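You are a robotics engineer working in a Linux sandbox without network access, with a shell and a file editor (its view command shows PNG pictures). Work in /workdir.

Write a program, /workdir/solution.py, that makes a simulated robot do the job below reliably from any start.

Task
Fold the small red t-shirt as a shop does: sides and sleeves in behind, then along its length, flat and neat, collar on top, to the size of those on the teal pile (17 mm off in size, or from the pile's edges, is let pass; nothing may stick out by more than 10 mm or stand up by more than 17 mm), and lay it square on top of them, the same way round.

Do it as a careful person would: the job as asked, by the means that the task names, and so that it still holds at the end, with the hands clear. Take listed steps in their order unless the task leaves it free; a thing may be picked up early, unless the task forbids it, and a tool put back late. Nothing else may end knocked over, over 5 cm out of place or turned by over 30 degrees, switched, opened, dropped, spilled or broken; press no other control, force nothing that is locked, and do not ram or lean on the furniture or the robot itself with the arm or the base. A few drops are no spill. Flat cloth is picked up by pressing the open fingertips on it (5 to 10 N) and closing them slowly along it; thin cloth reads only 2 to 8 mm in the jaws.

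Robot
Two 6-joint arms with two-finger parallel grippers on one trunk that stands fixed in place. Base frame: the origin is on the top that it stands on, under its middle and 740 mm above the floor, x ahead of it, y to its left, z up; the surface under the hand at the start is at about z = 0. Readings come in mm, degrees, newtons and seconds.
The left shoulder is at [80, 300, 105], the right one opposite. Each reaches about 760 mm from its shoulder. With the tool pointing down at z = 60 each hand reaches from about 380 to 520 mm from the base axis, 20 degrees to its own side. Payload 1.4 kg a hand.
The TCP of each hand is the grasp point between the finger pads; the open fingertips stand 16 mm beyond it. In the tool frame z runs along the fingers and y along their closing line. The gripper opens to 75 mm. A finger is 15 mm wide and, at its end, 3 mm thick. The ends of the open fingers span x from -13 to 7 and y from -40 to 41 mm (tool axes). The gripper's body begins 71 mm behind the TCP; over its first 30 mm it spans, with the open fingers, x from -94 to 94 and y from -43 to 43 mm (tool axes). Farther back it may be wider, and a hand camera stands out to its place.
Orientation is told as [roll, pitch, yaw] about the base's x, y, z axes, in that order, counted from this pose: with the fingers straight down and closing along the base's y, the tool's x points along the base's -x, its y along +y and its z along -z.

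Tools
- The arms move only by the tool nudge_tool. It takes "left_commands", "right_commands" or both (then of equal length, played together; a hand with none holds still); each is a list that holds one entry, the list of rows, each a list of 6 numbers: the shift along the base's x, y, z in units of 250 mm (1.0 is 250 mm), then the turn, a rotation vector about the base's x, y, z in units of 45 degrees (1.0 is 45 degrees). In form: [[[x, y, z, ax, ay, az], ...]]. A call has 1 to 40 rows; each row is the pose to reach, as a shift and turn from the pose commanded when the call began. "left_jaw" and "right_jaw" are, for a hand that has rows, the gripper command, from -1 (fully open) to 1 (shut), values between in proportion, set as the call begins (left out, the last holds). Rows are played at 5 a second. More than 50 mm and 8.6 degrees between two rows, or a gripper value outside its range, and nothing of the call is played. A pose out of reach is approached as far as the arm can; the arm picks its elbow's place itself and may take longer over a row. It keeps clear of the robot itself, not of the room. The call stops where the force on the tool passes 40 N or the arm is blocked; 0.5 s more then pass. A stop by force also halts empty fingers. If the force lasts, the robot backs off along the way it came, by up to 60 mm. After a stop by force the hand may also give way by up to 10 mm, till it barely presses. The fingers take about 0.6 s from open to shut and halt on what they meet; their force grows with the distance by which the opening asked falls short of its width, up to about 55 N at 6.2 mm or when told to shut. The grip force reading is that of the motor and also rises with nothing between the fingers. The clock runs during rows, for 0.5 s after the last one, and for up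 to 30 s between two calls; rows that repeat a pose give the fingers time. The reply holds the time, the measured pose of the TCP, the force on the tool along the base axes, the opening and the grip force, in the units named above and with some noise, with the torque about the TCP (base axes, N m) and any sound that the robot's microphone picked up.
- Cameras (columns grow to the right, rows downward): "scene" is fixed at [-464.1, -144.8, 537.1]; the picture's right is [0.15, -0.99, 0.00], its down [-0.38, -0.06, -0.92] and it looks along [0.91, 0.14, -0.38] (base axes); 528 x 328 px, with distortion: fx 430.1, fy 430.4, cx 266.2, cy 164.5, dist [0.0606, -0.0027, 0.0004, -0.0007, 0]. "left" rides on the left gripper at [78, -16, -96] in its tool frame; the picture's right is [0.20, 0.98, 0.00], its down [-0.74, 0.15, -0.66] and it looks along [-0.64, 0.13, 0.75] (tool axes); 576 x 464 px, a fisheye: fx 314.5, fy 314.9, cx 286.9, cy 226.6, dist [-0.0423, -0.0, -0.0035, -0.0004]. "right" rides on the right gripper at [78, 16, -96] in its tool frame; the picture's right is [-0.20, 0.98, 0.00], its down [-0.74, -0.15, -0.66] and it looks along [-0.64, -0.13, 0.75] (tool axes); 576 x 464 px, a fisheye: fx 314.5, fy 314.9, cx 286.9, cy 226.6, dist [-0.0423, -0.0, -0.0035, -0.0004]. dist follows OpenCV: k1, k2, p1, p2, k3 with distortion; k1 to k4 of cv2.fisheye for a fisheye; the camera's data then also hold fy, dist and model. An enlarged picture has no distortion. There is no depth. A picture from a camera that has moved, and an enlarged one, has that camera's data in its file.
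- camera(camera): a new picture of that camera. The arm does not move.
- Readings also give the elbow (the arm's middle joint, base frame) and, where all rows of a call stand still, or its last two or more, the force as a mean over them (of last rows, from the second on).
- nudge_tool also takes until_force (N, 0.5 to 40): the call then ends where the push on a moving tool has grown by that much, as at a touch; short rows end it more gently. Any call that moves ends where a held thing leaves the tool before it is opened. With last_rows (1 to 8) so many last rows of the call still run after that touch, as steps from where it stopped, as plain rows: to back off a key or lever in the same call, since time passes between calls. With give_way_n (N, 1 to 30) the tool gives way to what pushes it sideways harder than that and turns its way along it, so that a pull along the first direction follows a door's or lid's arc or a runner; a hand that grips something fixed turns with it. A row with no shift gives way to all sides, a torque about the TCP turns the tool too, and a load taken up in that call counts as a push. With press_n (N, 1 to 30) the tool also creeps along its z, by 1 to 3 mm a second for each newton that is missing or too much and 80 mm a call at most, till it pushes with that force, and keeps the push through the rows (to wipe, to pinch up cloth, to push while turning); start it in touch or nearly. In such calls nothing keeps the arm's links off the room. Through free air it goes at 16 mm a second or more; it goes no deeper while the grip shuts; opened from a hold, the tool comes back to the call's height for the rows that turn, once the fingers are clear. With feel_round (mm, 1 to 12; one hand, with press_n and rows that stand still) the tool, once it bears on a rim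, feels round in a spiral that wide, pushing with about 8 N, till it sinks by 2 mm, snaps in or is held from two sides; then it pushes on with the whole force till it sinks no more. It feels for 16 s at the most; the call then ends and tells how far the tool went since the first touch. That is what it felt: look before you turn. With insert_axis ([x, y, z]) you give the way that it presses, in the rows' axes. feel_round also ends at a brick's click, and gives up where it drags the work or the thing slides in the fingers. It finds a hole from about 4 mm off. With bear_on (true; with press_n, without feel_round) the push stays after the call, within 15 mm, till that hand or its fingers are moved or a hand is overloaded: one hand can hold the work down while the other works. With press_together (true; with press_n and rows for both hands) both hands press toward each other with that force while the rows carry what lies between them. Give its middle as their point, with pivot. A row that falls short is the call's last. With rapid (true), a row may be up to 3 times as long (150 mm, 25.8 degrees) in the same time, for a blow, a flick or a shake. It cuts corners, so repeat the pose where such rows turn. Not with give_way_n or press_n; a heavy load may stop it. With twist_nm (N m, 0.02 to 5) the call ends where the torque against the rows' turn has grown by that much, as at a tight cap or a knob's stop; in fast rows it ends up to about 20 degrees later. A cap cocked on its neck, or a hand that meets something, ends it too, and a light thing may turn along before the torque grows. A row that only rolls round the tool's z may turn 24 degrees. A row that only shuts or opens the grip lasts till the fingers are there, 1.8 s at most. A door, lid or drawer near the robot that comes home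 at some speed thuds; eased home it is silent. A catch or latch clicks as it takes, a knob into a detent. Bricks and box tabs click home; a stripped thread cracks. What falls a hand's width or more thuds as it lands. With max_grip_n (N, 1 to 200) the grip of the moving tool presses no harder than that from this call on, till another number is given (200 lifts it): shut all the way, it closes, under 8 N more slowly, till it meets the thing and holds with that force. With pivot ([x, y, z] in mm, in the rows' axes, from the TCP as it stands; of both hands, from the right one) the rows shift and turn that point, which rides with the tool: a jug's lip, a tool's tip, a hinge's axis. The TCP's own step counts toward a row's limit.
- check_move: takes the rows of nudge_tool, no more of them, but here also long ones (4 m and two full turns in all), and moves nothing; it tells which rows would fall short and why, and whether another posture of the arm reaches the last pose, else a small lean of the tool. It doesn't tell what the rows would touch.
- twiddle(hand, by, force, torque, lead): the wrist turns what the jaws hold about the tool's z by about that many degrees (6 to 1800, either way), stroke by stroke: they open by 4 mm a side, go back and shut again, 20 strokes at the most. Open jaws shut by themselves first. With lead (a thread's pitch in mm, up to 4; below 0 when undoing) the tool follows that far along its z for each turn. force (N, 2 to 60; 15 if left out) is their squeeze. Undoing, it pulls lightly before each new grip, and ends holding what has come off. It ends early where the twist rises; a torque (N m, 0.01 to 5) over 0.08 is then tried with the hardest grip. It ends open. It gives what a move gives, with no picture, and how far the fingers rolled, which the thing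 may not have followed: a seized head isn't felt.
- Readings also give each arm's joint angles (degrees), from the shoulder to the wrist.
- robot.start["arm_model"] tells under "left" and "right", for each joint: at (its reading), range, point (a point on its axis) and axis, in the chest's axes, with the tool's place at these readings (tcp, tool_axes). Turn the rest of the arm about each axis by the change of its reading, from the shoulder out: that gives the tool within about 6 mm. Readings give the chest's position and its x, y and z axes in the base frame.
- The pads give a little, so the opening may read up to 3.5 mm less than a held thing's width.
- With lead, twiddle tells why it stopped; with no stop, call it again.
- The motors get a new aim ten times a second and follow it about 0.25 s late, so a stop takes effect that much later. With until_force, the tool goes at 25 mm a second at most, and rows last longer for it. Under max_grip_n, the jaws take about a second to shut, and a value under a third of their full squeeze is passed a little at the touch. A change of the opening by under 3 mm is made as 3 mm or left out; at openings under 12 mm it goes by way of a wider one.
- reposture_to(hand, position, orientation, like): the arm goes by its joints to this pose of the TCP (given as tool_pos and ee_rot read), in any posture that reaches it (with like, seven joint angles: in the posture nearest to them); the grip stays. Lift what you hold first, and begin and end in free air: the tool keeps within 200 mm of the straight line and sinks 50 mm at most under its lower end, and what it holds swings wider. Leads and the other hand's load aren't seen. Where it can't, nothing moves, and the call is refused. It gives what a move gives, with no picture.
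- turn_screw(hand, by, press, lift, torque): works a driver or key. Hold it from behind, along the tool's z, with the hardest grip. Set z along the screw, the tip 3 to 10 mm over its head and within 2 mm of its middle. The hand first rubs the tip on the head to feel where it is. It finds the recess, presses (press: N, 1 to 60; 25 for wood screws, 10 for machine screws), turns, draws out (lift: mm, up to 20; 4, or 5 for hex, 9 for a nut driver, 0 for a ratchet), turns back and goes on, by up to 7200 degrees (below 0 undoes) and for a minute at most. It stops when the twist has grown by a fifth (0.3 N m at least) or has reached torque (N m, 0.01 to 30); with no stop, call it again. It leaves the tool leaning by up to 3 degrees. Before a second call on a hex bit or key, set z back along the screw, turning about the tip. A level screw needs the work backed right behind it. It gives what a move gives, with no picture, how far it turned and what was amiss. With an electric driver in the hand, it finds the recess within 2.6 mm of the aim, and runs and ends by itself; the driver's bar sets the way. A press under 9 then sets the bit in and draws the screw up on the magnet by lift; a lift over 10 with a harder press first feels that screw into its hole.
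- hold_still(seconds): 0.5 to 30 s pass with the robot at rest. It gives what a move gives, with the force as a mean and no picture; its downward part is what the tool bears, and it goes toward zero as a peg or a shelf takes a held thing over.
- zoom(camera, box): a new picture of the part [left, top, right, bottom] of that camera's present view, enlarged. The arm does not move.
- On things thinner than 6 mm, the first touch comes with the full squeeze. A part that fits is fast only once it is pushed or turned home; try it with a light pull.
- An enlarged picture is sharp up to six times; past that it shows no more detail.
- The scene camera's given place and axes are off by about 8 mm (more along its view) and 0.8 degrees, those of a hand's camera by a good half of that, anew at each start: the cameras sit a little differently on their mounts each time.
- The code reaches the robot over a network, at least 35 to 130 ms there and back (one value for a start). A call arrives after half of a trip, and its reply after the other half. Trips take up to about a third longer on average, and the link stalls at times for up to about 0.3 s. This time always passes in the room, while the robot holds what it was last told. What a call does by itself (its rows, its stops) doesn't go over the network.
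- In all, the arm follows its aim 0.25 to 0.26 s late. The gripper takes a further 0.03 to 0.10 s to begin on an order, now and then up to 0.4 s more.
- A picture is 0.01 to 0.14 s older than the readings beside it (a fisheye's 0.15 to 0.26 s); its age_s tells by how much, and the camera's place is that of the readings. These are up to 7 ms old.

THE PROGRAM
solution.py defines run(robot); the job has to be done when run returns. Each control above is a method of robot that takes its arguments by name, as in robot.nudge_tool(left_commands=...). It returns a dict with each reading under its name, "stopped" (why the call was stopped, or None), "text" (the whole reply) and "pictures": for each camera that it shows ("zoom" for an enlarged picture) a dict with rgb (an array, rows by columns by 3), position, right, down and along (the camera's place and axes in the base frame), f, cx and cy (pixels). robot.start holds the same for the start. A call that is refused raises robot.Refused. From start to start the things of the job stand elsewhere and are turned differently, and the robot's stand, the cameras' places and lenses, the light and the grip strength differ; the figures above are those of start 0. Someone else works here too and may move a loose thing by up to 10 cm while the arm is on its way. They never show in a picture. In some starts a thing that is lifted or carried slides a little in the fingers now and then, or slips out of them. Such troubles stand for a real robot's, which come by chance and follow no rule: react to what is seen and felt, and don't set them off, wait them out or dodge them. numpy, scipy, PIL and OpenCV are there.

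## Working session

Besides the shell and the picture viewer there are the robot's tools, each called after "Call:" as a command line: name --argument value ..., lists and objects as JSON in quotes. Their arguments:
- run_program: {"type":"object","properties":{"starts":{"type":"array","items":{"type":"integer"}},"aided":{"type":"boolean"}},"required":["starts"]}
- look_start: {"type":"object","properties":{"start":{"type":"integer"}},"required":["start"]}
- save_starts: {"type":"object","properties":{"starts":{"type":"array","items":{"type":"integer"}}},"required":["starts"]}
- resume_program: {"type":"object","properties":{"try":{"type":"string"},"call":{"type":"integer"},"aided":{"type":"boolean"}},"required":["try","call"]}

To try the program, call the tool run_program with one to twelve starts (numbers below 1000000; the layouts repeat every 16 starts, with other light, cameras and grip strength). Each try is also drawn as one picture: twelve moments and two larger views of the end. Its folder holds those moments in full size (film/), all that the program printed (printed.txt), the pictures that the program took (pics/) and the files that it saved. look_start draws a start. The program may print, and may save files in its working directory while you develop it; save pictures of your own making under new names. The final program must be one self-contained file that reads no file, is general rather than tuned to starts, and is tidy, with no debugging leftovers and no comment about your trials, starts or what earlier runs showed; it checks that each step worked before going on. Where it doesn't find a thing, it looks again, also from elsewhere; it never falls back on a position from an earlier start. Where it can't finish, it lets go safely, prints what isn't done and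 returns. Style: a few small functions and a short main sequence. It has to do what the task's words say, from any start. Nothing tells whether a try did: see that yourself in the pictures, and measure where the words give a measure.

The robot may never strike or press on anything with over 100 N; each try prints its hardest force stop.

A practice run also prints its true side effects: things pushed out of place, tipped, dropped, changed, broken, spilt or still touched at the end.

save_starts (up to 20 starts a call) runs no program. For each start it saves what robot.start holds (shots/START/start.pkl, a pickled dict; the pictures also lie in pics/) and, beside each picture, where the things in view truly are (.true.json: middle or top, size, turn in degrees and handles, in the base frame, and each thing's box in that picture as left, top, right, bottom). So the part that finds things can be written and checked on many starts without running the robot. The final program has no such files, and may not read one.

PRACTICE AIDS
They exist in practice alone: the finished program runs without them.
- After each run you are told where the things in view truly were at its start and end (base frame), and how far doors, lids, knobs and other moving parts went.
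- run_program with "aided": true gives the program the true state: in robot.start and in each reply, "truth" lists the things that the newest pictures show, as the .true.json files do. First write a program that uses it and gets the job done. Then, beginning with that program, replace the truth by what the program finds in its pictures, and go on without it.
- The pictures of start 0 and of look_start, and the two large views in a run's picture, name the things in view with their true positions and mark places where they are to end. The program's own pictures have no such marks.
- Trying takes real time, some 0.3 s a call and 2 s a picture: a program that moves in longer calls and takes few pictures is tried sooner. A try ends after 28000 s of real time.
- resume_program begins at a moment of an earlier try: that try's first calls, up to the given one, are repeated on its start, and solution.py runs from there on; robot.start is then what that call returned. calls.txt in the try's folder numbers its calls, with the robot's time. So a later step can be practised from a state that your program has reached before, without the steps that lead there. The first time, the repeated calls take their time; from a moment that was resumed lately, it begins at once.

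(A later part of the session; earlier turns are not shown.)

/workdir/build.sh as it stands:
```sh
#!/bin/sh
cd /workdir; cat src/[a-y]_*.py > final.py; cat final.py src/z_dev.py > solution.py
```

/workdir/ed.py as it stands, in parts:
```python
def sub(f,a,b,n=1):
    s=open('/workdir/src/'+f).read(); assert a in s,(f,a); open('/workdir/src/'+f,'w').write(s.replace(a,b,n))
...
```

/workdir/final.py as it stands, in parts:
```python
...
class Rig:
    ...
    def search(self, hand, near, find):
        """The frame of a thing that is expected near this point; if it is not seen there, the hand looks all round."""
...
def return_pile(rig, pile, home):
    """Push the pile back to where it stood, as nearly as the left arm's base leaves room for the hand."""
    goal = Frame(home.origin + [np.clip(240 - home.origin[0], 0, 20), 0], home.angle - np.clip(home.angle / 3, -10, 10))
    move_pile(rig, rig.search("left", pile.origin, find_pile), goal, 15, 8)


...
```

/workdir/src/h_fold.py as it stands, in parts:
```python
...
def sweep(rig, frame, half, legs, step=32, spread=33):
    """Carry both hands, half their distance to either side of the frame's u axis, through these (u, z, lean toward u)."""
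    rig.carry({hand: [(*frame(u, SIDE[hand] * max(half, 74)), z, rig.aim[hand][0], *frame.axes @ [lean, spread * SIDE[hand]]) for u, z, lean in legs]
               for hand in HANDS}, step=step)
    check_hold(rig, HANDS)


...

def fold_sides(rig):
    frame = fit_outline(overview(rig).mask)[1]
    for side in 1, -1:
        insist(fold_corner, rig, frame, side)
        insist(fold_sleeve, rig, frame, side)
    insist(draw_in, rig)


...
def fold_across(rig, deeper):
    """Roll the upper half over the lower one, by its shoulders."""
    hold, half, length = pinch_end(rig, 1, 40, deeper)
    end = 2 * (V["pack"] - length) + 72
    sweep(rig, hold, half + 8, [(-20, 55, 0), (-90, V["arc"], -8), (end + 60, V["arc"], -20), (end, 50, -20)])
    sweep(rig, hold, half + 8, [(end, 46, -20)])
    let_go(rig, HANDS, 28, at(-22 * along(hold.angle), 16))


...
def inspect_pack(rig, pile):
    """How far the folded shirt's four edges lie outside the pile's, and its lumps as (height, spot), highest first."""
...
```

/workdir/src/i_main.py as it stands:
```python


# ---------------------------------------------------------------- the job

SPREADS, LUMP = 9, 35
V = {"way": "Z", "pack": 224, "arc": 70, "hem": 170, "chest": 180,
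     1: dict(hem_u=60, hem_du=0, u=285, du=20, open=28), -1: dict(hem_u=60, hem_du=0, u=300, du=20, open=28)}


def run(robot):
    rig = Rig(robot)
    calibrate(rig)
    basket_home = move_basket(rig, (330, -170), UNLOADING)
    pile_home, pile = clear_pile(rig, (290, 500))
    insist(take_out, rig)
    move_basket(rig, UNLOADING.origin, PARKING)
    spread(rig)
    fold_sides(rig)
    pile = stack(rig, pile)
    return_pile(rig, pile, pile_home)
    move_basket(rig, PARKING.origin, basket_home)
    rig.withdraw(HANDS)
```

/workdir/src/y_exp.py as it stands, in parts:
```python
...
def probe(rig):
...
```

```bash
cd /workdir; cat src/d_rig.py src/e_grip.py
```

```text
# ---------------------------------------------------------------- moving and looking

CAMERA = np.array([78, 0, -96])
ABOVE = [-10, 68, 82, 51, 89]
SURVEY = [[5, 0, 80, 70, 80, 30], [6, 2, 73, 81, 54, 91], [-20, -12, 75, 81, 60, 90], [0, 20, 70, 75, 60, 100],
          [10, 28, 65, 40, 75, 0], [15, -25, 90, 70, 95, 0], [-15, -20, 110, 35, 55, 60],
          [-10, 20, 65, 60, 115, -90], [-35, 10, 80, 55, 125, -60], [-65, -15, 79, 81, 75, 99]]
OPEN = 75


class Rig:
    """The robot, with its readings corrected by the calibration."""

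    def __init__(self, robot):
        self.robot, self.state = robot, dict(robot.start)
        self.errors = {hand: np.zeros(12) for hand in HANDS}
        self.aim = {hand: np.zeros(3) for hand in HANDS}

    def reading(self, hand):
        return np.delete(self.state[hand + "_joint angles"], 2)

    def place(self, hand):
        q = self.reading(hand)
        return chain(hand, q + sag(hand, q) + self.errors[hand][:6])[2]

    def holds(self, hand):
        return 0.8 < self.state[hand + "_width"] < 25

    def joints(self, hand, p, R):
        """The readings at which the tool has this pose; None where it can't take it."""
        q = inverse(hand, p, R)
        camera = p + R @ CAMERA
        if q is None or (camera[2] < 260 and np.hypot(*(camera - base(hand))[:2]) < 108):
            return None
        q = q - self.errors[hand][:6]
        return q - sag(hand, q) if np.all((q > LIMITS[:, 0] + 3) & (q < LIMITS[:, 1] - 3)) else None

    def upright(self, hand, stop):
        """The joints for a stop: x, y, z, yaw, and the degrees by which the tool's top tilts toward x and y.

        The tool leans in or out beyond that as little as the reach needs.
        """
        p, yaw, tilt = np.array(stop[:3], float), stop[3], np.r_[stop[4:], 0, 0]
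        out = heading(p - base(hand))
        roll = 110 + np.degrees(TOOL[0] / np.hypot(*(p - base(hand))[:2])) / 2
        R = Rotation.from_rotvec([-tilt[1], tilt[0], 0], degrees=True).as_matrix() @ turn(Z, out + np.clip(yaw - out, -roll, roll)) @ DOWN
        for lean in sorted(range(-39, 112, 3), key=abs):
            q = self.joints(hand, p, turn(at(along(out - 90), 0), lean) @ R)
            if q is not None:
                return q
        raise Failed(f"the {hand} hand does not reach {p.round()}")

    def nudge(self, rows, jaws=None, **options):
        for hand in rows:
            options[hand + "_commands"] = [np.array(rows[hand], float).tolist()]
            if jaws is not None:
                options[hand + "_jaw"] = 1 - 2 * jaws / OPEN
        self.state.update(self.robot.nudge_tool(**options))

    def stay(self, hands, rows=1, **options):
        self.nudge({hand: np.zeros((rows, 6)) for hand in hands}, **options)

    def follow(self, routes, step=45, **options):
        """Play equally long lists of joint angles, in rows no longer than step."""
        hands = list(routes)
        stops = np.array([[self.reading(hand), *routes[hand]] for hand in hands]).swapaxes(0, 1)
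        poses = [[chain(hand, q)[2:] for hand, q in zip(hands, stops[0])]]
        for a, b in zip(stops, stops[1:]):
            for count in range(1, 200):
                part = [[chain(hand, q)[2:] for hand, q in zip(hands, a + (b - a) * (k + 1) / count)] for k in range(count)]
                if all(np.linalg.norm(p - p0) < step and np.trace(R @ R0.T) > 1 + 2 * np.cos(np.radians(8.3))
                       for before, after in zip(poses[-1:] + part, part) for (p0, R0), (p, R) in zip(before, after)):
                    break
            poses += part
        for first in range(0, len(poses) - 1, 40):
            self.nudge({hand: [np.r_[(row[n][0] - poses[first][n][0]) / 250,
                                     Rotation.from_matrix(row[n][1] @ poses[first][n][1].T).as_rotvec(degrees=True) / 45]
                               for row in poses[first + 1:first + 41]] for n, hand in enumerate(hands)}, **options)
            if self.state["stopped"]:
                raise Failed(self.state["stopped"])
        for hand, (p, _) in zip(hands, poses[-1]):
            if np.linalg.norm(self.state[hand + "_tool_pos"] - p) > 60:
                raise Failed(f"the {hand} arm stopped short of {p.round()}")

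    def go(self, paths, **options):
        """Move the hands together from stop to stop, by their joints."""
        self.follow({hand: [self.upright(hand, stop) for stop in path] for hand, path in paths.items()}, **options)
        self.aim.update({hand: np.r_[path[-1], 0, 0][3:6] for hand, path in paths.items()})

    def carry(self, paths, step=45, **options):
        """The same along straight legs."""
        stops = np.array([[np.r_[self.place(hand), self.aim[hand]], *(np.r_[stop, 0, 0][:6] for stop in path)]
                          for hand, path in paths.items()]).swapaxes(0, 1)
        counts = np.linalg.norm(np.diff(stops, axis=0)[..., :3], axis=2).max(1) // (step - 5) + 1
        fine = np.vstack([np.linspace(a, b, int(count) + 1)[1:] for a, b, count in zip(stops, stops[1:], counts)])
        self.go(dict(zip(paths, fine.swapaxes(0, 1))), step=step, **options)

    def photo(self, hand):
        picture = self.robot.camera(camera=hand)["pictures"][hand]
        return Photo(hand, self.reading(hand), picture).place(self.errors[hand])

    def look(self, postures):
        """Pictures from these joint angles, with the hands open."""
        self.follow({hand: [q, q, q] for hand, q in postures.items()}, jaws=OPEN)
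        return [self.photo(hand) for hand in postures]

    def look_at(self, hand, target, swings=(-50, -25, 0)):
        """Pictures from high above this point, which lies in the part of the view that the fingers leave clear."""
        self.withdraw([other(hand)])
        swing = -45 - SIDE[hand] * heading(at(target, 0) - base(hand))
        return [photo for more in swings for photo in self.look({hand: [np.clip(swing + more, -135, 10), *ABOVE]})]

    def withdraw(self, hands):
        """Take these hands up and out of the way."""
        for hand in hands:
            if np.abs(self.reading(hand)[1:] - ABOVE).max() > 6 or self.reading(hand)[0] > -30:
                self.follow({hand: [[-35, *ABOVE]]})

    def search(self, hand, near, find):
        """The frame of a thing that is expected near this point; if it is not seen there, the hand looks all round."""
        for swings in (-50, -25, 0), range(-85, 36, 24):
            found = find(self.look_at(hand, near, swings))
            if found:
                return found
        raise Failed(f"{find.__name__} sees nothing")


def calibrate(rig):
    """Look round with both hands and work out from the pictures how far the readings are off."""
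    photos = [photo for q in SURVEY for photo in rig.look({hand: q for hand in HANDS})]
    rows = match_features(photos)
    if len(rows) < 300:
        raise Failed("the pictures show too little to calibrate the arms")
    fit_errors(photos, rows)
    rig.errors = fit_errors(photos, rows + 3 * match_grain(photos))[0]


# ---------------------------------------------------------------- pinching cloth

def overview(rig, z=4):
    shirt = Shirt(rig.look({hand: [3, *ABOVE] for hand in HANDS}), z)
    if len(shirt.points) < 2000:
        raise Failed("the shirt is not on the table")
    return shirt


def grip_at(rig, hand, spot, closing, twist=0.0, tilt=(0, 0)):
    """The stop for a pinch that closes nearly along this heading, with both fingertips on the table and room to twist."""
    out, options = heading(at(spot, 0) - base(hand)), []
    for roll in range(-114, 115, 3):
        stop = np.r_[spot, TOUCH, out + roll, tilt]
        try:
            R = chain(hand, rig.upright(hand, stop) + rig.errors[hand][:6])[3]
        except Failed:
            continue
        askew = abs((out + roll - closing) % 180 - 90)
        uneven = abs(R[2, 1] + np.radians(along(out + roll + 90) @ tilt))
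        options.append((askew + 500 * max(uneven - 0.04, 0) + 0.3 * max(abs(roll + twist) - 90, 0) + 60 * (1 + R[2, 2]), stop))
    if not options:
        raise Failed(f"the {hand} hand does not reach {spot.round()}")
    return min(options, key=lambda option: option[0])[1]


def grip_pair(rig, grip):
    """Both hands' stops grip(hand, lean), with the least lean that keeps the arms apart."""
    for lean in 8, 16, 23, 30:
        grips = {hand: grip(hand, lean) for hand in HANDS}
        if grips["left"][1] - grips["right"][1] > 100 and clearance({hand: rig.upright(hand, grips[hand]) for hand in HANDS}) > 55:
            return grips
    raise Failed("the arms would meet")


def raised(hand, stop, z):
    """This stop at another height; high up, also far enough ahead of the arm's own base."""
    x, y = base(hand)[:2]
    ahead = x + np.sqrt(max(0, 215 ** 2 - (stop[1] - y) ** 2)) if z > 100 else 0
    return np.r_[max(stop[0], ahead), stop[1], z, stop[3:]]


def aside(hand, stop):
    """A stop well above this one, on the hand's own side of the table."""
    return raised(hand, np.r_[stop[0], SIDE[hand] * max(SIDE[hand] * stop[1], 155), stop[2:]], max(stop[2], 170))


def press(rig, hands, force):
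    """Press the fingertips down till they sink no farther."""
    for _ in range(5):
        before = {hand: rig.place(hand)[2] for hand in hands}
        rig.stay(hands, rows=4, press_n=force)
        if all(before[hand] - rig.place(hand)[2] < 2 for hand in hands):
            break


def pinch(rig, grips, opening=44, height=0):
    """Press the open fingertips on cloth of about this height at these stops, and close them."""
    rig.withdraw(set(HANDS) - set(grips))
    rig.go({hand: [aside(hand, stop), raised(hand, stop, 110 + height), raised(hand, stop, 65 + height)] for hand, stop in grips.items()}, jaws=opening)
    rig.carry({hand: [stop + np.r_[(10 + height) * np.tan(np.radians(stop[4:])), 10 + height, 0, 0, 0]] for hand, stop in grips.items()}, step=30)
    press(rig, grips, 6)
    rig.stay(grips, jaws=0, press_n=6)
    if not all(map(rig.holds, grips)):
        let_go(rig, grips)
        raise Missed("the fingers closed on nothing")


def check_hold(rig, hands):
    for hand in hands:
        if not rig.holds(hand):
            raise Failed(f"the cloth slipped from the {hand} hand")


def let_go(rig, hands, opening=40, away=None):
    """Open the fingers and draw them out along their length, or by this shift."""
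    rig.stay(hands, jaws=opening)
    stops = {hand: np.r_[rig.place(hand) + (-35 * chain(hand, rig.reading(hand))[3][:, 2] if away is None else away), rig.aim[hand]] for hand in hands}
    rig.carry({hand: [stop, raised(hand, stop, max(stop[2] + 20, 110)), aside(hand, stop)] for hand, stop in stops.items()})


def insist(step, rig, *arguments):
    """Do a step; where its pinch misses, do it again with a fresh look and the pinch farther in."""
    for deeper in 0, 4, 9:
        try:
            return step(rig, *arguments, deeper)
        except Missed:
            note("   MISSED")
            continue
    raise Failed("the fingers keep missing the cloth")


def release(rig):
    """After a failure: put down what hangs from a hand, and open both."""
    holding = [hand for hand in HANDS if rig.holds(hand) and rig.place(hand)[2] > 110]
    if len(holding) == 2:
        rig.stay(["left"], jaws=OPEN)
        rig.carry({"left": [aside("left", np.r_[rig.place("left") + [0, 90, 30], rig.aim["left"]])]})
    if holding:
        rig.withdraw([other(holding[-1])])
        trail(rig, holding[-1], 1)
    low = [hand for hand in HANDS if rig.place(hand)[2] < 160]
    if low:
        let_go(rig, low)
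    return bool(holding)
```

```bash
cd /workdir; cat src/c_find.py src/f_things.py
```

```text
# ---------------------------------------------------------------- basket and pile

BASKET, RIM, RIM_CONTRAST = np.array([215.0, 233.0]), 55, 0.025
PILE, PILE_TOP = np.array([229.0, 189.0]), 42


class Frame:
    """Level axes: u along a heading from an origin, v to its left."""

    def __init__(self, origin, angle):
        self.origin, self.angle, self.axes = np.array(origin, float), wrap(angle), turn(Z, angle)[:2, :2]

    def __call__(self, u, v):
        return self.origin + self.axes @ [u, v]

    def local(self, points):
        return (points[..., :2] - self.origin) @ self.axes

    def near(self, other, distance, angle):
        return np.linalg.norm(self.origin - other.origin) < distance and abs(wrap(self.angle - other.angle)) < angle


def find_basket(photos):
    """The frame of the rim, a thin light ridge on all four sides; None if it is not in view."""
    points, total, count = grid((320, -200), (700, 820), RIM), 0, 1e-6
    for photo in photos:
        rgb, clear = photo.sample(points)
        clear &= ~is_red(rgb) & (unit(photo.eye - points)[..., 2] > 0.7)
        light = np.log(rgb.sum(-1) + 30) * clear
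        total += clear * np.clip(light - cv2.GaussianBlur(light, (0, 0), 3) / (cv2.GaussianBlur(clear * 1.0, (0, 0), 3) + 1e-6), -0.1, 0.1)
        count += clear
    relief, local, best = (total / count).astype(np.float32), grid((0, 0), (322, 322), 0)[..., :2] + 1, (RIM_CONTRAST, None)
    for yaw in range(-44, 45, 2):
        u, v = np.moveaxis(Frame((0, 0), yaw).local(local), -1, 0)
        walls = []
        for out, aside, size in (u, v, BASKET[0]), (-u, v, BASKET[0]), (v, u, BASKET[1]), (-v, u, BASKET[1]):
            depth = np.where(np.abs(aside) < 88, size / 2 - out, -99)
            band = np.exp(-(depth / 3.5) ** 2) - np.exp(-((np.abs(depth) - 10) / 7) ** 2) / 4
            walls.append(cv2.matchTemplate(relief, band.astype(np.float32), cv2.TM_CCORR) / band[band > 0].sum())
        fit = np.average(np.sort(walls, axis=0), axis=0, weights=(3, 3, 1, 1))
        r, c = np.unravel_index(fit.argmax(), fit.shape)
        if fit[r, c] > best[0]:
            best = fit[r, c], Frame(points[r + 80, c + 80, :2], yaw)
    note("   BASKET", round(float(best[0]), 3), best[1] and I([*best[1].origin, best[1].angle]))
    return best[1]


def find_pile(photos):
    """The frame of the pile, with u from its collar to its fold; None if it is not in full view."""
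    points = grid((320, 420), (700, 900), PILE_TOP - 10)
    teal = vote(photos, points, is_teal)[0]
    red = patch(vote(photos, points, is_red)[0])
    top = patch(teal) if patch(teal).sum() > 0.2 * PILE.prod() else patch(teal | red)
    if not top.any():
        return None
    centre, size, yaw = cv2.minAreaRect(points[top][:, :2].astype(np.float32))
    note("   PILE", I(centre), round(yaw), I(size))
    if np.abs(np.sort(size)[::-1] - PILE).max() > 35:
        return None
    return Frame(centre, (yaw + 90 * (size[0] < size[1]) + 90) % 180 - 90)


# ---------------------------------------------------------------- the shirt's outline

VIEW = (350, 40), (640, 1080)
TABLE = grid(*VIEW, 0)
HALF = np.array([(0, 160), (266, 160), (255, 180), (362, 205), (405, 122), (430, 55), (418, 0)], float)
OUTLINE = np.vstack([HALF, HALF[-2::-1] * [1, -1]])    # u from the hem to the collar, v to the left of that


class Shirt:
    """The red cloth as these pictures show it at this height."""

    def __init__(self, photos, z=4):
        red = vote(photos, grid(*VIEW, z), is_red)[0]
        self.mask = patch(red)
        self.points = TABLE[self.mask][:, :2]
        self.shows_print = np.count_nonzero(cv2.erode(self.mask.astype(np.uint8), np.ones((7, 7))) & ~red) > 150

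    def tip(self, far):
        """The spot at which to pinch the tip where far is greatest, and the heading in which that tip points."""
        tip = self.points[far.argmax()]
        away = np.linalg.norm(self.points - tip, axis=1)
        return self.points[away < 32].mean(0), heading(tip - self.points[away < 70].mean(0))

    def flap(self):
        """The tip that sticks out farthest from the bulk of the cloth."""
        depth = depth_in(self.mask)
        return self.tip(-depth_in(depth >= min(44, 0.7 * depth.max()))[self.mask])

    def edge(self, start, angle):
        """The point where the cloth ends on the way from start along this heading."""
        u, v = Frame(start, angle).local(self.points).T
        return start + along(angle) * (u[np.abs(v) < 5].max(initial=0) + 1)

    def corner(self, hem, side):
        """The hem's corner on this side of its frame."""
        u, v = hem.local(self.points).T
        return self.points[(side * v - u - 99 * (u > 70)).argmax()]

    def axis(self):
        """The frame of the line that runs away from the robot along the middle of the folded cloth."""
        x = self.points[:, 0]
        slope = np.polyfit(*self.points[np.abs(x - x.mean()) < 0.35 * np.ptp(x)].T, 1)[0]
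        return Frame(self.points.mean(0), heading([1, slope]))

    def hem(self):
        """The frame of a stretch of the outline that runs like the hem and the two sides; None if there is none."""
        outline = cv2.findContours(self.mask.astype(np.uint8), cv2.RETR_EXTERNAL, cv2.CHAIN_APPROX_NONE)[0][0]
        columns, rows = cv2.approxPolyDP(outline, 2, True)[:, 0].T
        outline = np.append(TABLE[rows, columns, :2] @ [1, 1j], TABLE[rows[0], columns[0], :2] @ [1, 1j])
        run, best = np.r_[0, np.cumsum(np.abs(np.diff(outline)))], (12.5, None)
        for width in (290, 305, 320):
            way = np.linspace(0, 280 + width, 60)
            model = np.interp(way, [0, 140, 140 + width, 280 + width], np.array([140, 0, 0, 140]) + 0.5j * width * np.array([1, 1, -1, -1]))
            parts = np.interp(np.arange(0, run[-1], 4)[:, None] + way, run, outline, period=run[-1])
            turns = np.exp(1j * np.angle(parts @ (model - model.mean()).conj()))
            origins = parts - turns[:, None] * model
            k = origins.std(1).argmin()
            if origins[k].std() < best[0]:
                best = origins[k].std(), Frame((origins[k].mean().real, origins[k].mean().imag), np.angle(turns[k], deg=True))
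        return best[1]


def depth_in(mask, step=2.0):
    """How far each cell lies inside the mask; below zero outside it."""
    inside, outside = (cv2.distanceTransform(m.astype(np.uint8), cv2.DIST_L2, 5) for m in (mask, ~mask))
    return step * np.where(mask, inside - 0.5, 0.5 - outside)


def shape_depth(points, frame):
    """How far each of a grid's points lies inside the flat shirt in this frame."""
    corners = (OUTLINE @ frame.axes.T + frame.origin - points[0, 0, :2]) / (points[1, 0, 0] - points[0, 0, 0])
    mask = cv2.fillPoly(np.zeros(points.shape[:2], np.uint8), [np.round(16 * corners[:, ::-1]).astype(np.int32)], 1, shift=4)
    return depth_in(mask > 0, points[1, 0, 0] - points[0, 0, 0])


def fit_outline(mask, part=lambda u, v: True, about=0.0):
    """The frame in which this part of the flat shirt's outline best follows the mask's edge, and how well (up to 1)."""
    points, best = grid((2, 2), (964, 964), 0, 4.0), (-1, None)
    image = np.pad(cv2.resize(mask.astype(np.float32), None, fx=0.5, fy=0.5, interpolation=cv2.INTER_AREA), 120)

    def trial(angle):
        frame = Frame((0, 0), angle)
        depth = shape_depth(points, frame)
        edge = depth * np.exp(-(depth / 12) ** 2) * part(*np.moveaxis(frame.local(points), -1, 0))
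        fit = cv2.matchTemplate(image, edge.astype(np.float32), cv2.TM_CCORR) / edge[edge > 0].sum()
        r, c = np.unravel_index(fit.argmax(), fit.shape)
        return fit[r, c], Frame(TABLE[0, 0, :2] + [4 * r + 1, 4 * c + 1], angle)

    best = max(map(trial, about + np.arange(-18, 19, 6)), key=lambda t: t[0])
    return max(map(trial, best[1].angle + np.arange(-4, 4.1, 0.5)), key=lambda t: t[0])


def heights(photos, centre, size, levels):
    """The height of the cloth over a grid: the level at which its weave looks alike in all pictures."""
    likeness = []
    for z in levels:
        weaves = []
        for photo in photos:
            rgb, clear = photo.sample(grid(centre, size, z))
            light = np.log(rgb.sum(-1) + 20)
            weave = cv2.GaussianBlur(light, (0, 0), 0.5) - cv2.GaussianBlur(light, (0, 0), 2.5)
            weaves.append(clear * weave / np.sqrt(cv2.GaussianBlur(weave ** 2, (0, 0), 2) + 2e-5))
        likeness.append(cv2.GaussianBlur(sum(weaves) ** 2 - sum(weave ** 2 for weave in weaves), (0, 0), 4))
    return cv2.medianBlur(levels[np.argmax(likeness, 0)].astype(np.float32), 5)


# ---------------------------------------------------------------- moving basket and pile

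UNLOADING, PARKING = Frame((232, -268), 0), Frame((232, -322), 0)
STACKING = Frame((375, 208), 0)


def slide_basket(rig, basket, goal):
    """Take the basket by its right wall and slide it to the goal frame."""
    grip, end = (frame(0, 4 - BASKET[1] / 2) for frame in (basket, goal))
    rig.go({"right": [(*grip, z, basket.angle) for z in (190, 140)]}, jaws=52)
    rig.carry({"right": [(*grip, RIM - 12, basket.angle)]}, step=30)
    rig.stay(["right"], jaws=0)
    if rig.holds("right"):
        for _ in range(2):
            rig.carry({"right": [(*end, RIM - 12, goal.angle)]}, step=25)
    rig.stay(["right"], jaws=44)
    rig.carry({"right": [(*rig.place("right")[:2], 190, *rig.aim["right"])]})


def move_basket(rig, near, goal):
    """Bring the basket to the goal frame. Returns where it stood."""
    home = basket = rig.search("right", near, find_basket)
    for _ in range(4):
        if basket.near(goal, 20, 10):
            return home
        if not basket.near(goal, 45, 20):
            home = basket
        try:
            slide_basket(rig, basket, goal)
        except Failed:
            let_go(rig, ["right"])
        basket = rig.search("right", goal.origin, find_basket)
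    raise Failed("the basket would not move")


def push_pile(rig, pile, side, goal):
    """Push the pile's lowest shirt toward its heading plus side with the open fingertips, as near to the goal frame as one push gets it."""
    hand = HANDS[bool(side > 0 and pile.origin[1] < 130)]
    length = min((goal.origin - pile.origin) @ along(pile.angle + side), 600 if hand == "left" else 190 - pile.origin[1])
    twist = np.clip(wrap(goal.angle - pile.angle), -length / 6, length / 6)
    course = Frame(pile.origin, pile.angle + side + twist / 2)
    end = course(length, np.clip(course.local(goal.origin)[1], -length / 5, length / 5))
    reach = PILE[side // 90 % 2] / 2 + 9
    flip = 180 * (along(course.angle) @ (course(length / 2 - reach, 0) - base(hand)[:2]) < 0)

    def stop(done, gap, z):
        now = Frame(pile.origin + done * (end - pile.origin), pile.angle + side + done * twist)
        return np.r_[now(-reach - gap, -200 * twist / length), z, wrap(now.angle + flip), -17 * along(now.angle)]

    low = TOUCH + 4
    rig.withdraw([other(hand)])
    rig.go({hand: [raised(hand, stop(0, 26, 0), 190), stop(0, 26, 100)]}, jaws=OPEN)
    rig.carry({hand: [stop(0, 24, low + 4), stop(0, 8, low)]}, step=25)
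    for done in np.linspace(0, 1, int(length // 110) + 2)[1:]:
        rig.carry({hand: [stop(done, 0, low)]}, step=22)
    rig.carry({hand: [stop(1, 25, low + 4), stop(1, 36, 100), raised(hand, stop(1, 36, 0), 190)]})
    return end


def move_pile(rig, pile, goal, distance, angle):
    """Push the pile to the goal frame: along x, clear of the left arm's base, then along y. Returns where it is."""
    for _ in range(8):
        if pile.near(goal, distance, angle):
            return pile
        x, y = goal.origin - pile.origin
        ahead = np.clip(goal.origin[0], 265, 365 if pile.origin[1] > 400 else 500) - pile.origin[0] if abs(y) > distance else x
        if abs(ahead) > distance and 180 < np.linalg.norm(pile(-150 * np.sign(ahead), 0) - base("left")[:2]) < 500:
            side, stage = 180 * (ahead < 0), Frame(pile.origin + [ahead, 0], 0 if abs(y) > distance else goal.angle)
        elif abs(y) > 290:
            side, stage = int(90 * np.sign(y)), Frame(goal.origin - [0, (150 if y > 0 else 215) * np.sign(y)], 0)
        else:
            side, stage = int(90 * np.sign(y)), goal
        if (stage.origin - pile.origin) @ along(pile.angle + side) < 8:
            break
        pile = rig.search("left", push_pile(rig, pile, side, stage), find_pile)
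    if not pile.near(goal, 1.6 * distance, 1.6 * angle):
        raise Failed("the pile would not move")
    return pile


def return_pile(rig, pile, home):
    """Push the pile back to where it stood, as nearly as the left arm's base leaves room for the hand."""
    goal = Frame(home.origin + [np.clip(240 - home.origin[0], 0, 20), 0], home.angle - np.clip(home.angle / 3, -10, 10))
    move_pile(rig, rig.search("left", pile.origin, find_pile), goal, 15, 8)


def clear_pile(rig, near):
    """Push the pile to the left if it is in the way of the spread shirt. Returns where it stood and where it is."""
    pile = rig.search("left", near, find_pile)
    if pile.origin[1] > 420:
        return pile, pile
    return pile, rig.search("left", push_pile(rig, pile, 90, Frame(pile(0, 465 - pile.origin[1]), 0)), find_pile)
```

```bash
cd /workdir; cat src/g_spread.py src/z_dev.py
```

```text
# ---------------------------------------------------------------- spreading the shirt

MIDDLE, NEAR = 0, 150    # the shirt is laid out about this y, up to this x


def trail(rig, hand, way):
    """Let the shirt hang from this hand and draw it out across the table, leftward for way = 1."""
    here, s = rig.place(hand), SIDE[hand]
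    path = [(400, -220 * way, 570), (420, -120 * way, 440), (420, 60 * way, 250), (410, 220 * way, 90)]
    if way == s:
        path[:2] = [(400, -100 * way, 540), (420, -50 * way, 420)]
    rig.carry({hand: [raised(hand, np.r_[here, rig.aim[hand]], max(200, here[2]))] + [(*p, heading(p - base(hand))) for p in path]})
    check_hold(rig, [hand])
    let_go(rig, [hand])


def take_out(rig, deeper):
    """Lift the shirt by the tip that sticks out of the heap, clear of the basket's wall, and draw it out."""
    photos = rig.look_at("right", UNLOADING.origin)
    basket, shirt = find_basket(photos) or UNLOADING, Shirt(photos, 20)
    if len(shirt.points) < 2000:
        raise Failed("the shirt is not in the basket")
    spot, out = shirt.flap()
    room = BASKET / 2 - 46 - deeper
    spot = basket(*np.clip(basket.local(spot), -room, room))
    pinch(rig, {"right": grip_at(rig, "right", spot, out + 90, tilt=25 * along(out))}, 40, 5)
    trail(rig, "right", 1)


def lay_out(rig, yaws, neatly):
    """Draw the shirt taut between the hands, let it hang beyond the table's far edge, and draw it onto the table."""
    def move(*legs):
        rig.carry({hand: [(x, MIDDLE + SIDE[hand] * width / 2, z, yaws[hand], 0, SIDE[hand] * np.clip((330 - width) / 3, 0, 25))
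                          for x, width, z in legs] for hand in HANDS})
        check_hold(rig, HANDS)
        return np.linalg.norm(rig.place("left") - rig.place("right"))

    span = np.clip(np.linalg.norm(rig.place("left") - rig.place("right")) - 15, 230, 420)
    span = move((400, span, 260), (560, span, 420))
    for _ in range(7):
        before, span = span, move((560, span + 44, 420))
        if span < before + 24:
            break
    note("   TAUT", round(before), round(span))
    span = 0.98 * span - 6
    legs = (640, span, 410), (640, span, 200), (500, span, 100)
    if neatly:
        move(*legs, (260, span, 60), (NEAR + 10, min(span, 310), TOUCH + 14))
        let_go(rig, HANDS, 40, np.array([-22, 0, 22]))
    else:
        move(*legs, (300, min(span, 440), 110), (NEAR - 6, min(span, 290), 75))
        let_go(rig, HANDS)


def lay_by_tips(rig, tips, deeper):
    """Pinch across these (spot, heading) tips and lay the shirt out with them pointing apart."""
    twists = {hand: wrap(90 * SIDE[hand] - out) for hand, (_, out) in tips.items()}

    def grip(hand, lean):
        spot, out = tips[hand]
        return grip_at(rig, hand, spot - deeper * along(out), out + 90, twists[hand], (lean - 8) * along(out))

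    grips = grip_pair(rig, grip)
    pinch(rig, grips)
    lay_out(rig, {hand: grips[hand][3] + twists[hand] for hand in HANDS}, False)


def lay_by_hem(rig, shirt, hem, deeper):
    """Pinch the hem's corners and lay the shirt out from them."""
    facing = 1 if abs(hem.angle) < 90 else -1
    twist = wrap(90 - 90 * facing - hem.angle)

    def grip(hand, lean):
        side = facing * SIDE[hand]
        spot = shirt.edge(shirt.corner(hem, side) + hem.axes @ [40, -24 * side], hem.angle + 180) + hem.axes @ [10 + deeper, 0]
        return grip_at(rig, hand, spot, hem.angle, twist, hem.axes @ [-6, lean * side])

    grips = grip_pair(rig, grip)
    pinch(rig, grips, 28 + 2 * deeper)
    lay_out(rig, {hand: grips[hand][3] + twist for hand in HANDS}, True)


def draw_out(rig, shirt, hand, deeper):
    """Lift the shirt by its outermost tip on this hand's side, so that it untwists, and draw it out leftward."""
    spot, out = shirt.tip(shirt.points @ along(100 * SIDE[hand]))
    pinch(rig, {hand: grip_at(rig, hand, spot - deeper * along(out), out + 90)})
    trail(rig, hand, 1)


def better_hold(rig, past, deeper):
    """One step toward a flat shirt. The past steps, and this one, are "drawn out", "by tips", "by hem", "stuck" or "flat"."""
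    shirt = overview(rig)
    fit, frame = fit_outline(shirt.mask)
    hem = None if past[-1] == "drawn out" else frame if fit > 0.45 else shirt.hem()
    note("   FIT", past[-1], round(fit, 2), hem and I([*hem.origin, hem.angle]), shirt.shows_print, len(shirt.points) * 4)
    if fit > 0.45 and shirt.shows_print or past[-1] == "stuck":
        draw_out(rig, shirt, HANDS[bool(shirt.points[:, 1].mean() < 120)], deeper)
    elif fit > 0.85 - 0.04 * past[-4:-1].count("by hem") and abs(frame.angle) < 10 and abs(frame.origin[0] - NEAR) < 30:
        return "flat"
    elif hem and abs(abs(hem.angle) - 90) > 45 and past[-4:] != 4 * ["by hem"]:
        lay_by_hem(rig, shirt, hem, deeper)
        return "by hem"
    elif "drawn out" not in past[-4:]:
        draw_out(rig, shirt, "left", deeper)
    else:
        if hem or past[-1] == "drawn out":
            longest = max(range(45, 136, 5), key=lambda angle: np.ptp(shirt.points @ along(angle)))
            tips = {hand: shirt.tip(SIDE[hand] * shirt.points @ along(longest)) for hand in HANDS}
        else:
            tips, apex = {hand: shirt.tip(shirt.points @ along(115 * SIDE[hand])) for hand in HANDS}, shirt.tip(shirt.points[:, 0])
            tips[min(HANDS, key=lambda hand: np.linalg.norm(tips[hand][0] - apex[0]))] = apex
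        lay_by_tips(rig, tips, deeper)
        return "by tips"
    return "drawn out"


def spread(rig):
    """Lay the shirt out again and again by better corners till it lies flat, face down, with its hem toward the robot."""
    past = ["drawn out"]
    for _ in range(SPREADS):
        try:
            past.append(insist(better_hold, rig, past))
        except Failed as failure:
            note("   FAILED", failure)
            past.append("drawn out" if release(rig) else "stuck")
        if past[-1] == "flat":
            return
    raise Failed("the shirt would not lie flat")


# ================= development harness
import os, pickle, time, traceback, inspect
START = int(os.getcwd().split("start")[-1])
_log = open("log.txt", "w"); _recs = []; _t0 = time.time(); _n = [0]
def I(v): return ",".join(str(int(round(x))) for x in v)
def note(*a): print(*a, file=_log, flush=True)
def _where(): return "/".join(f.function for f in inspect.stack(0)[::-1] if f.filename.endswith("solution.py") and f.function[0] not in "_<" and f.function not in ("run", "follow", "look", "go", "carry", "stay", "photo", "nudge"))
def _truth(r):
    for t in r.get("truth") or []:
        if "red" in t["name"]: return t
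_nudge, _photo, _run = Rig.nudge, Rig.photo, run
SCENE = True
def _nt(t):
    if t: note("   truth", *[I(c) for c in t["own_corners"]], "neck", I(t["neck"]), "open", t["lies_open"], "top", t["top_z"])
def _save(rec):
    with open("recs.pkl", "ab") as f: pickle.dump(rec, f)
def _nudge2(self, rows, jaws=None, **o):
    t = time.time(); _n[0] += 1; _nudge(self, rows, jaws, **o); r = self.state
    note(f"#{_n[0]} t={r['time']:.0f} real {time.time()-t:.0f}/{time.time()-_t0:.0f} {_where()} n={len(list(rows.values())[0])}",
         *[f"| {h[0]} {I(self.place(h))} {I(r[h+'_ee_rot'])} F{I(r[h+'_force'])} w{r[h+'_width']:.1f} g{r[h+'_grip_force']:.0f}" for h in rows], r["stopped"] or "")
    ex = [l for l in r["text"].split("\n") if not l.startswith(("time", "left_", "right_", "chest", "left joints", "right joints", "stops so"))]
    if ex: note("   TEXT", str(ex)[:300])
    if SCENE and any(self.holds(h) for h in HANDS) and max(self.place(h)[2] for h in HANDS if self.holds(h)) > 60 and "pinch" not in _where() and len(list(rows.values())[0]) > 1:
        _n[0] += 1; p = self.robot.camera(camera="scene"); _save(dict(n=_n[0], scene=cv2.imencode(".jpg", p["pictures"]["scene"]["rgb"])[1], where=_where(), truth=_truth(p))); _nt(_truth(p))
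def _photo2(self, hand):
    _n[0] += 1; r = self.robot.camera(camera=hand); pic = dict(r["pictures"][hand])
    photo = Photo(hand, self.reading(hand), pic).place(self.errors[hand])
    pic["rgb"] = cv2.imencode(".png", pic["rgb"])[1]
    _save(dict(n=_n[0], hand=hand, q=photo.q, pic=pic, errors=self.errors, where=_where(), truth=r.get("truth"), places={h: self.place(h) for h in HANDS}))
    t = _truth(r)
    if "calibrate" not in _where(): _nt(t)
    return photo
_pinch, _let_go = pinch, let_go
def _close(rig, hands, tag):
    for h in hands:
        _n[0] += 1; p = rig.robot.camera(camera=h); _save(dict(n=_n[0], close=cv2.imencode(".jpg", p["pictures"][h]["rgb"])[1], hand=h, tag=tag, where=_where(), truth=_truth(p)))
    _nt(_truth(p))
def pinch(rig, grips, *a, **k):
    _save(dict(n=_n[0], grips={h: (g[:2], g[3]) for h, g in grips.items()})); _pinch(rig, grips, *a, **k)
    if SCENE and any(w in _where() for w in ("fold", "stack", "hem", "flip")): _close(rig, grips, "pinched")
def let_go(rig, hands, *a, **k):
    if SCENE and any(w in _where() for w in ("fold", "stack", "hem", "flip")): _close(rig, hands, "placed")
    _let_go(rig, hands, *a, **k)
Rig.nudge, Rig.photo = _nudge2, _photo2
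def run(robot):
    try: _run(robot)
    except Exception as e: note('EXC', repr(e), [f'{f.name}:{f.lineno}' for f in traceback.extract_tb(e.__traceback__)]); print("EXC", repr(e)[:100])
```

```bash
cd /workdir; cat > /tmp/e1.py <<'EOF'
from ed import *
sub("i_main.py", '"way": "Z"', '"way": "D"')
sub("h_fold.py", '''[(-20, 55, 0), (-90, V["arc"], -8), (end + 60, V["arc"], -20), (end, 50, -20)])
    sweep(rig, hold, half + 8, [(end, 46, -20)])''', '''[(-20, 55, 0), (-90, V["arc"], -5), (end + 60, V["arc"], -10), (end, 50, -10)], spread=26)
    sweep(rig, hold, half + 8, [(end, 46, -10)], spread=26)''')
sub("y_exp.py", '''    fold_sides(rig)
    probe(rig)
''', '''    fold_sides(rig)
''')
sub("y_exp.py", '''    return_pile(rig, pile, home)
    inspect_pack(rig, rig.search("left", home.origin, find_pile))
''', '')
EOF
cat ed.py; python3 /tmp/e1.py 2>&1 || PYTHONPATH=. python3 /tmp/e1.py; ./build.sh; cat src/a_arm.py | head -40
```

```text
def sub(f,a,b,n=1):
    s=open('/workdir/src/'+f).read(); assert a in s,(f,a); open('/workdir/src/'+f,'w').write(s.replace(a,b,n))
def cut(f,a,b,new):
    s=open('/workdir/src/'+f).read(); i=s.index(a); j=s.index(b,i) if b else len(s); open('/workdir/src/'+f,'w').write(s[:i]+new+s[j:])
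"""Take the red t-shirt from the basket, spread it, fold it and lay it on the teal pile.

Lengths are in mm and angles in degrees. A pose is a (point, axes) pair in the base frame.
"""
import cv2
import numpy as np
from scipy.spatial.transform import Rotation

HANDS = ("left", "right")
SIDE = {"left": 1.0, "right": -1.0}
X, Y, Z = np.eye(3)


class Failed(Exception):
    """A step did not work out."""


class Missed(Failed):
    """The fingers closed on nothing."""


def wrap(angle):
    return (angle + 180) % 360 - 180


def turn(axis, angle):
    x, y, z = axis
    cross = np.array([[0, -z, y], [z, 0, -x], [-y, x, 0]])
    a = np.radians(angle)
    return np.eye(3) + np.sin(a) * cross + (1 - np.cos(a)) * cross @ cross


def unit(v):
    return v / np.linalg.norm(v, axis=-1, keepdims=True)


def heading(v):
    return np.degrees(np.arctan2(v[1], v[0]))
```

View /workdir/start0/pics/000_scene.png

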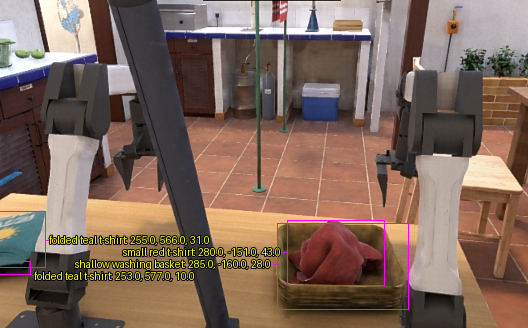

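Call:
resume_program --try "027_start35" --call 181 --aided true

```text
start 35: the program ran to its end; ended at 549 s after 146 calls; force stops 0; side effects: tee pile was pushed out of place; picture: runs/030_start35/film.png
truly, at the start (base frame, mm): small red t-shirt middle [306.0, -200.0, 43.0], its own corners (two of the hem, then the upper outer ends) [[335.0, -179.0, 8.0], [305.0, -231.0, 7.0], [299.0, -295.0, 7.0], [285.0, -138.0, 7.0]], the middle of its top edge [290.0, -229.0, 59.0], 17% lying open; shallow washing basket middle [306.0, -211.0, 28.0], turned 70.0 degrees; folded teal t-shirt middle [376.0, 454.0, 31.0], turned 78.0 degrees; folded teal t-shirt middle [379.0, 466.0, 10.0], turned 76.0 degrees
truly, at the end (base frame, mm): small red t-shirt middle [55.0, -2.0, 9.0], its own corners (two of the hem, then the upper outer ends) [[-148.0, -19.0, 29.0], [-148.0, 6.0, 19.0], [171.0, 7.0, 17.0], [158.0, 9.0, 18.0]], the middle of its top edge [241.0, 6.0, 2.0], 48% lying open; folded teal t-shirt middle [417.0, 6.0, 31.0], turned 97.0 degrees; shallow washing basket middle [232.0, -328.0, 28.0], turned 91.0 degrees; folded teal t-shirt middle [414.0, 14.0, 10.0], turned 95.0 degrees
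EXC Failed('find_pile sees nothing')
```

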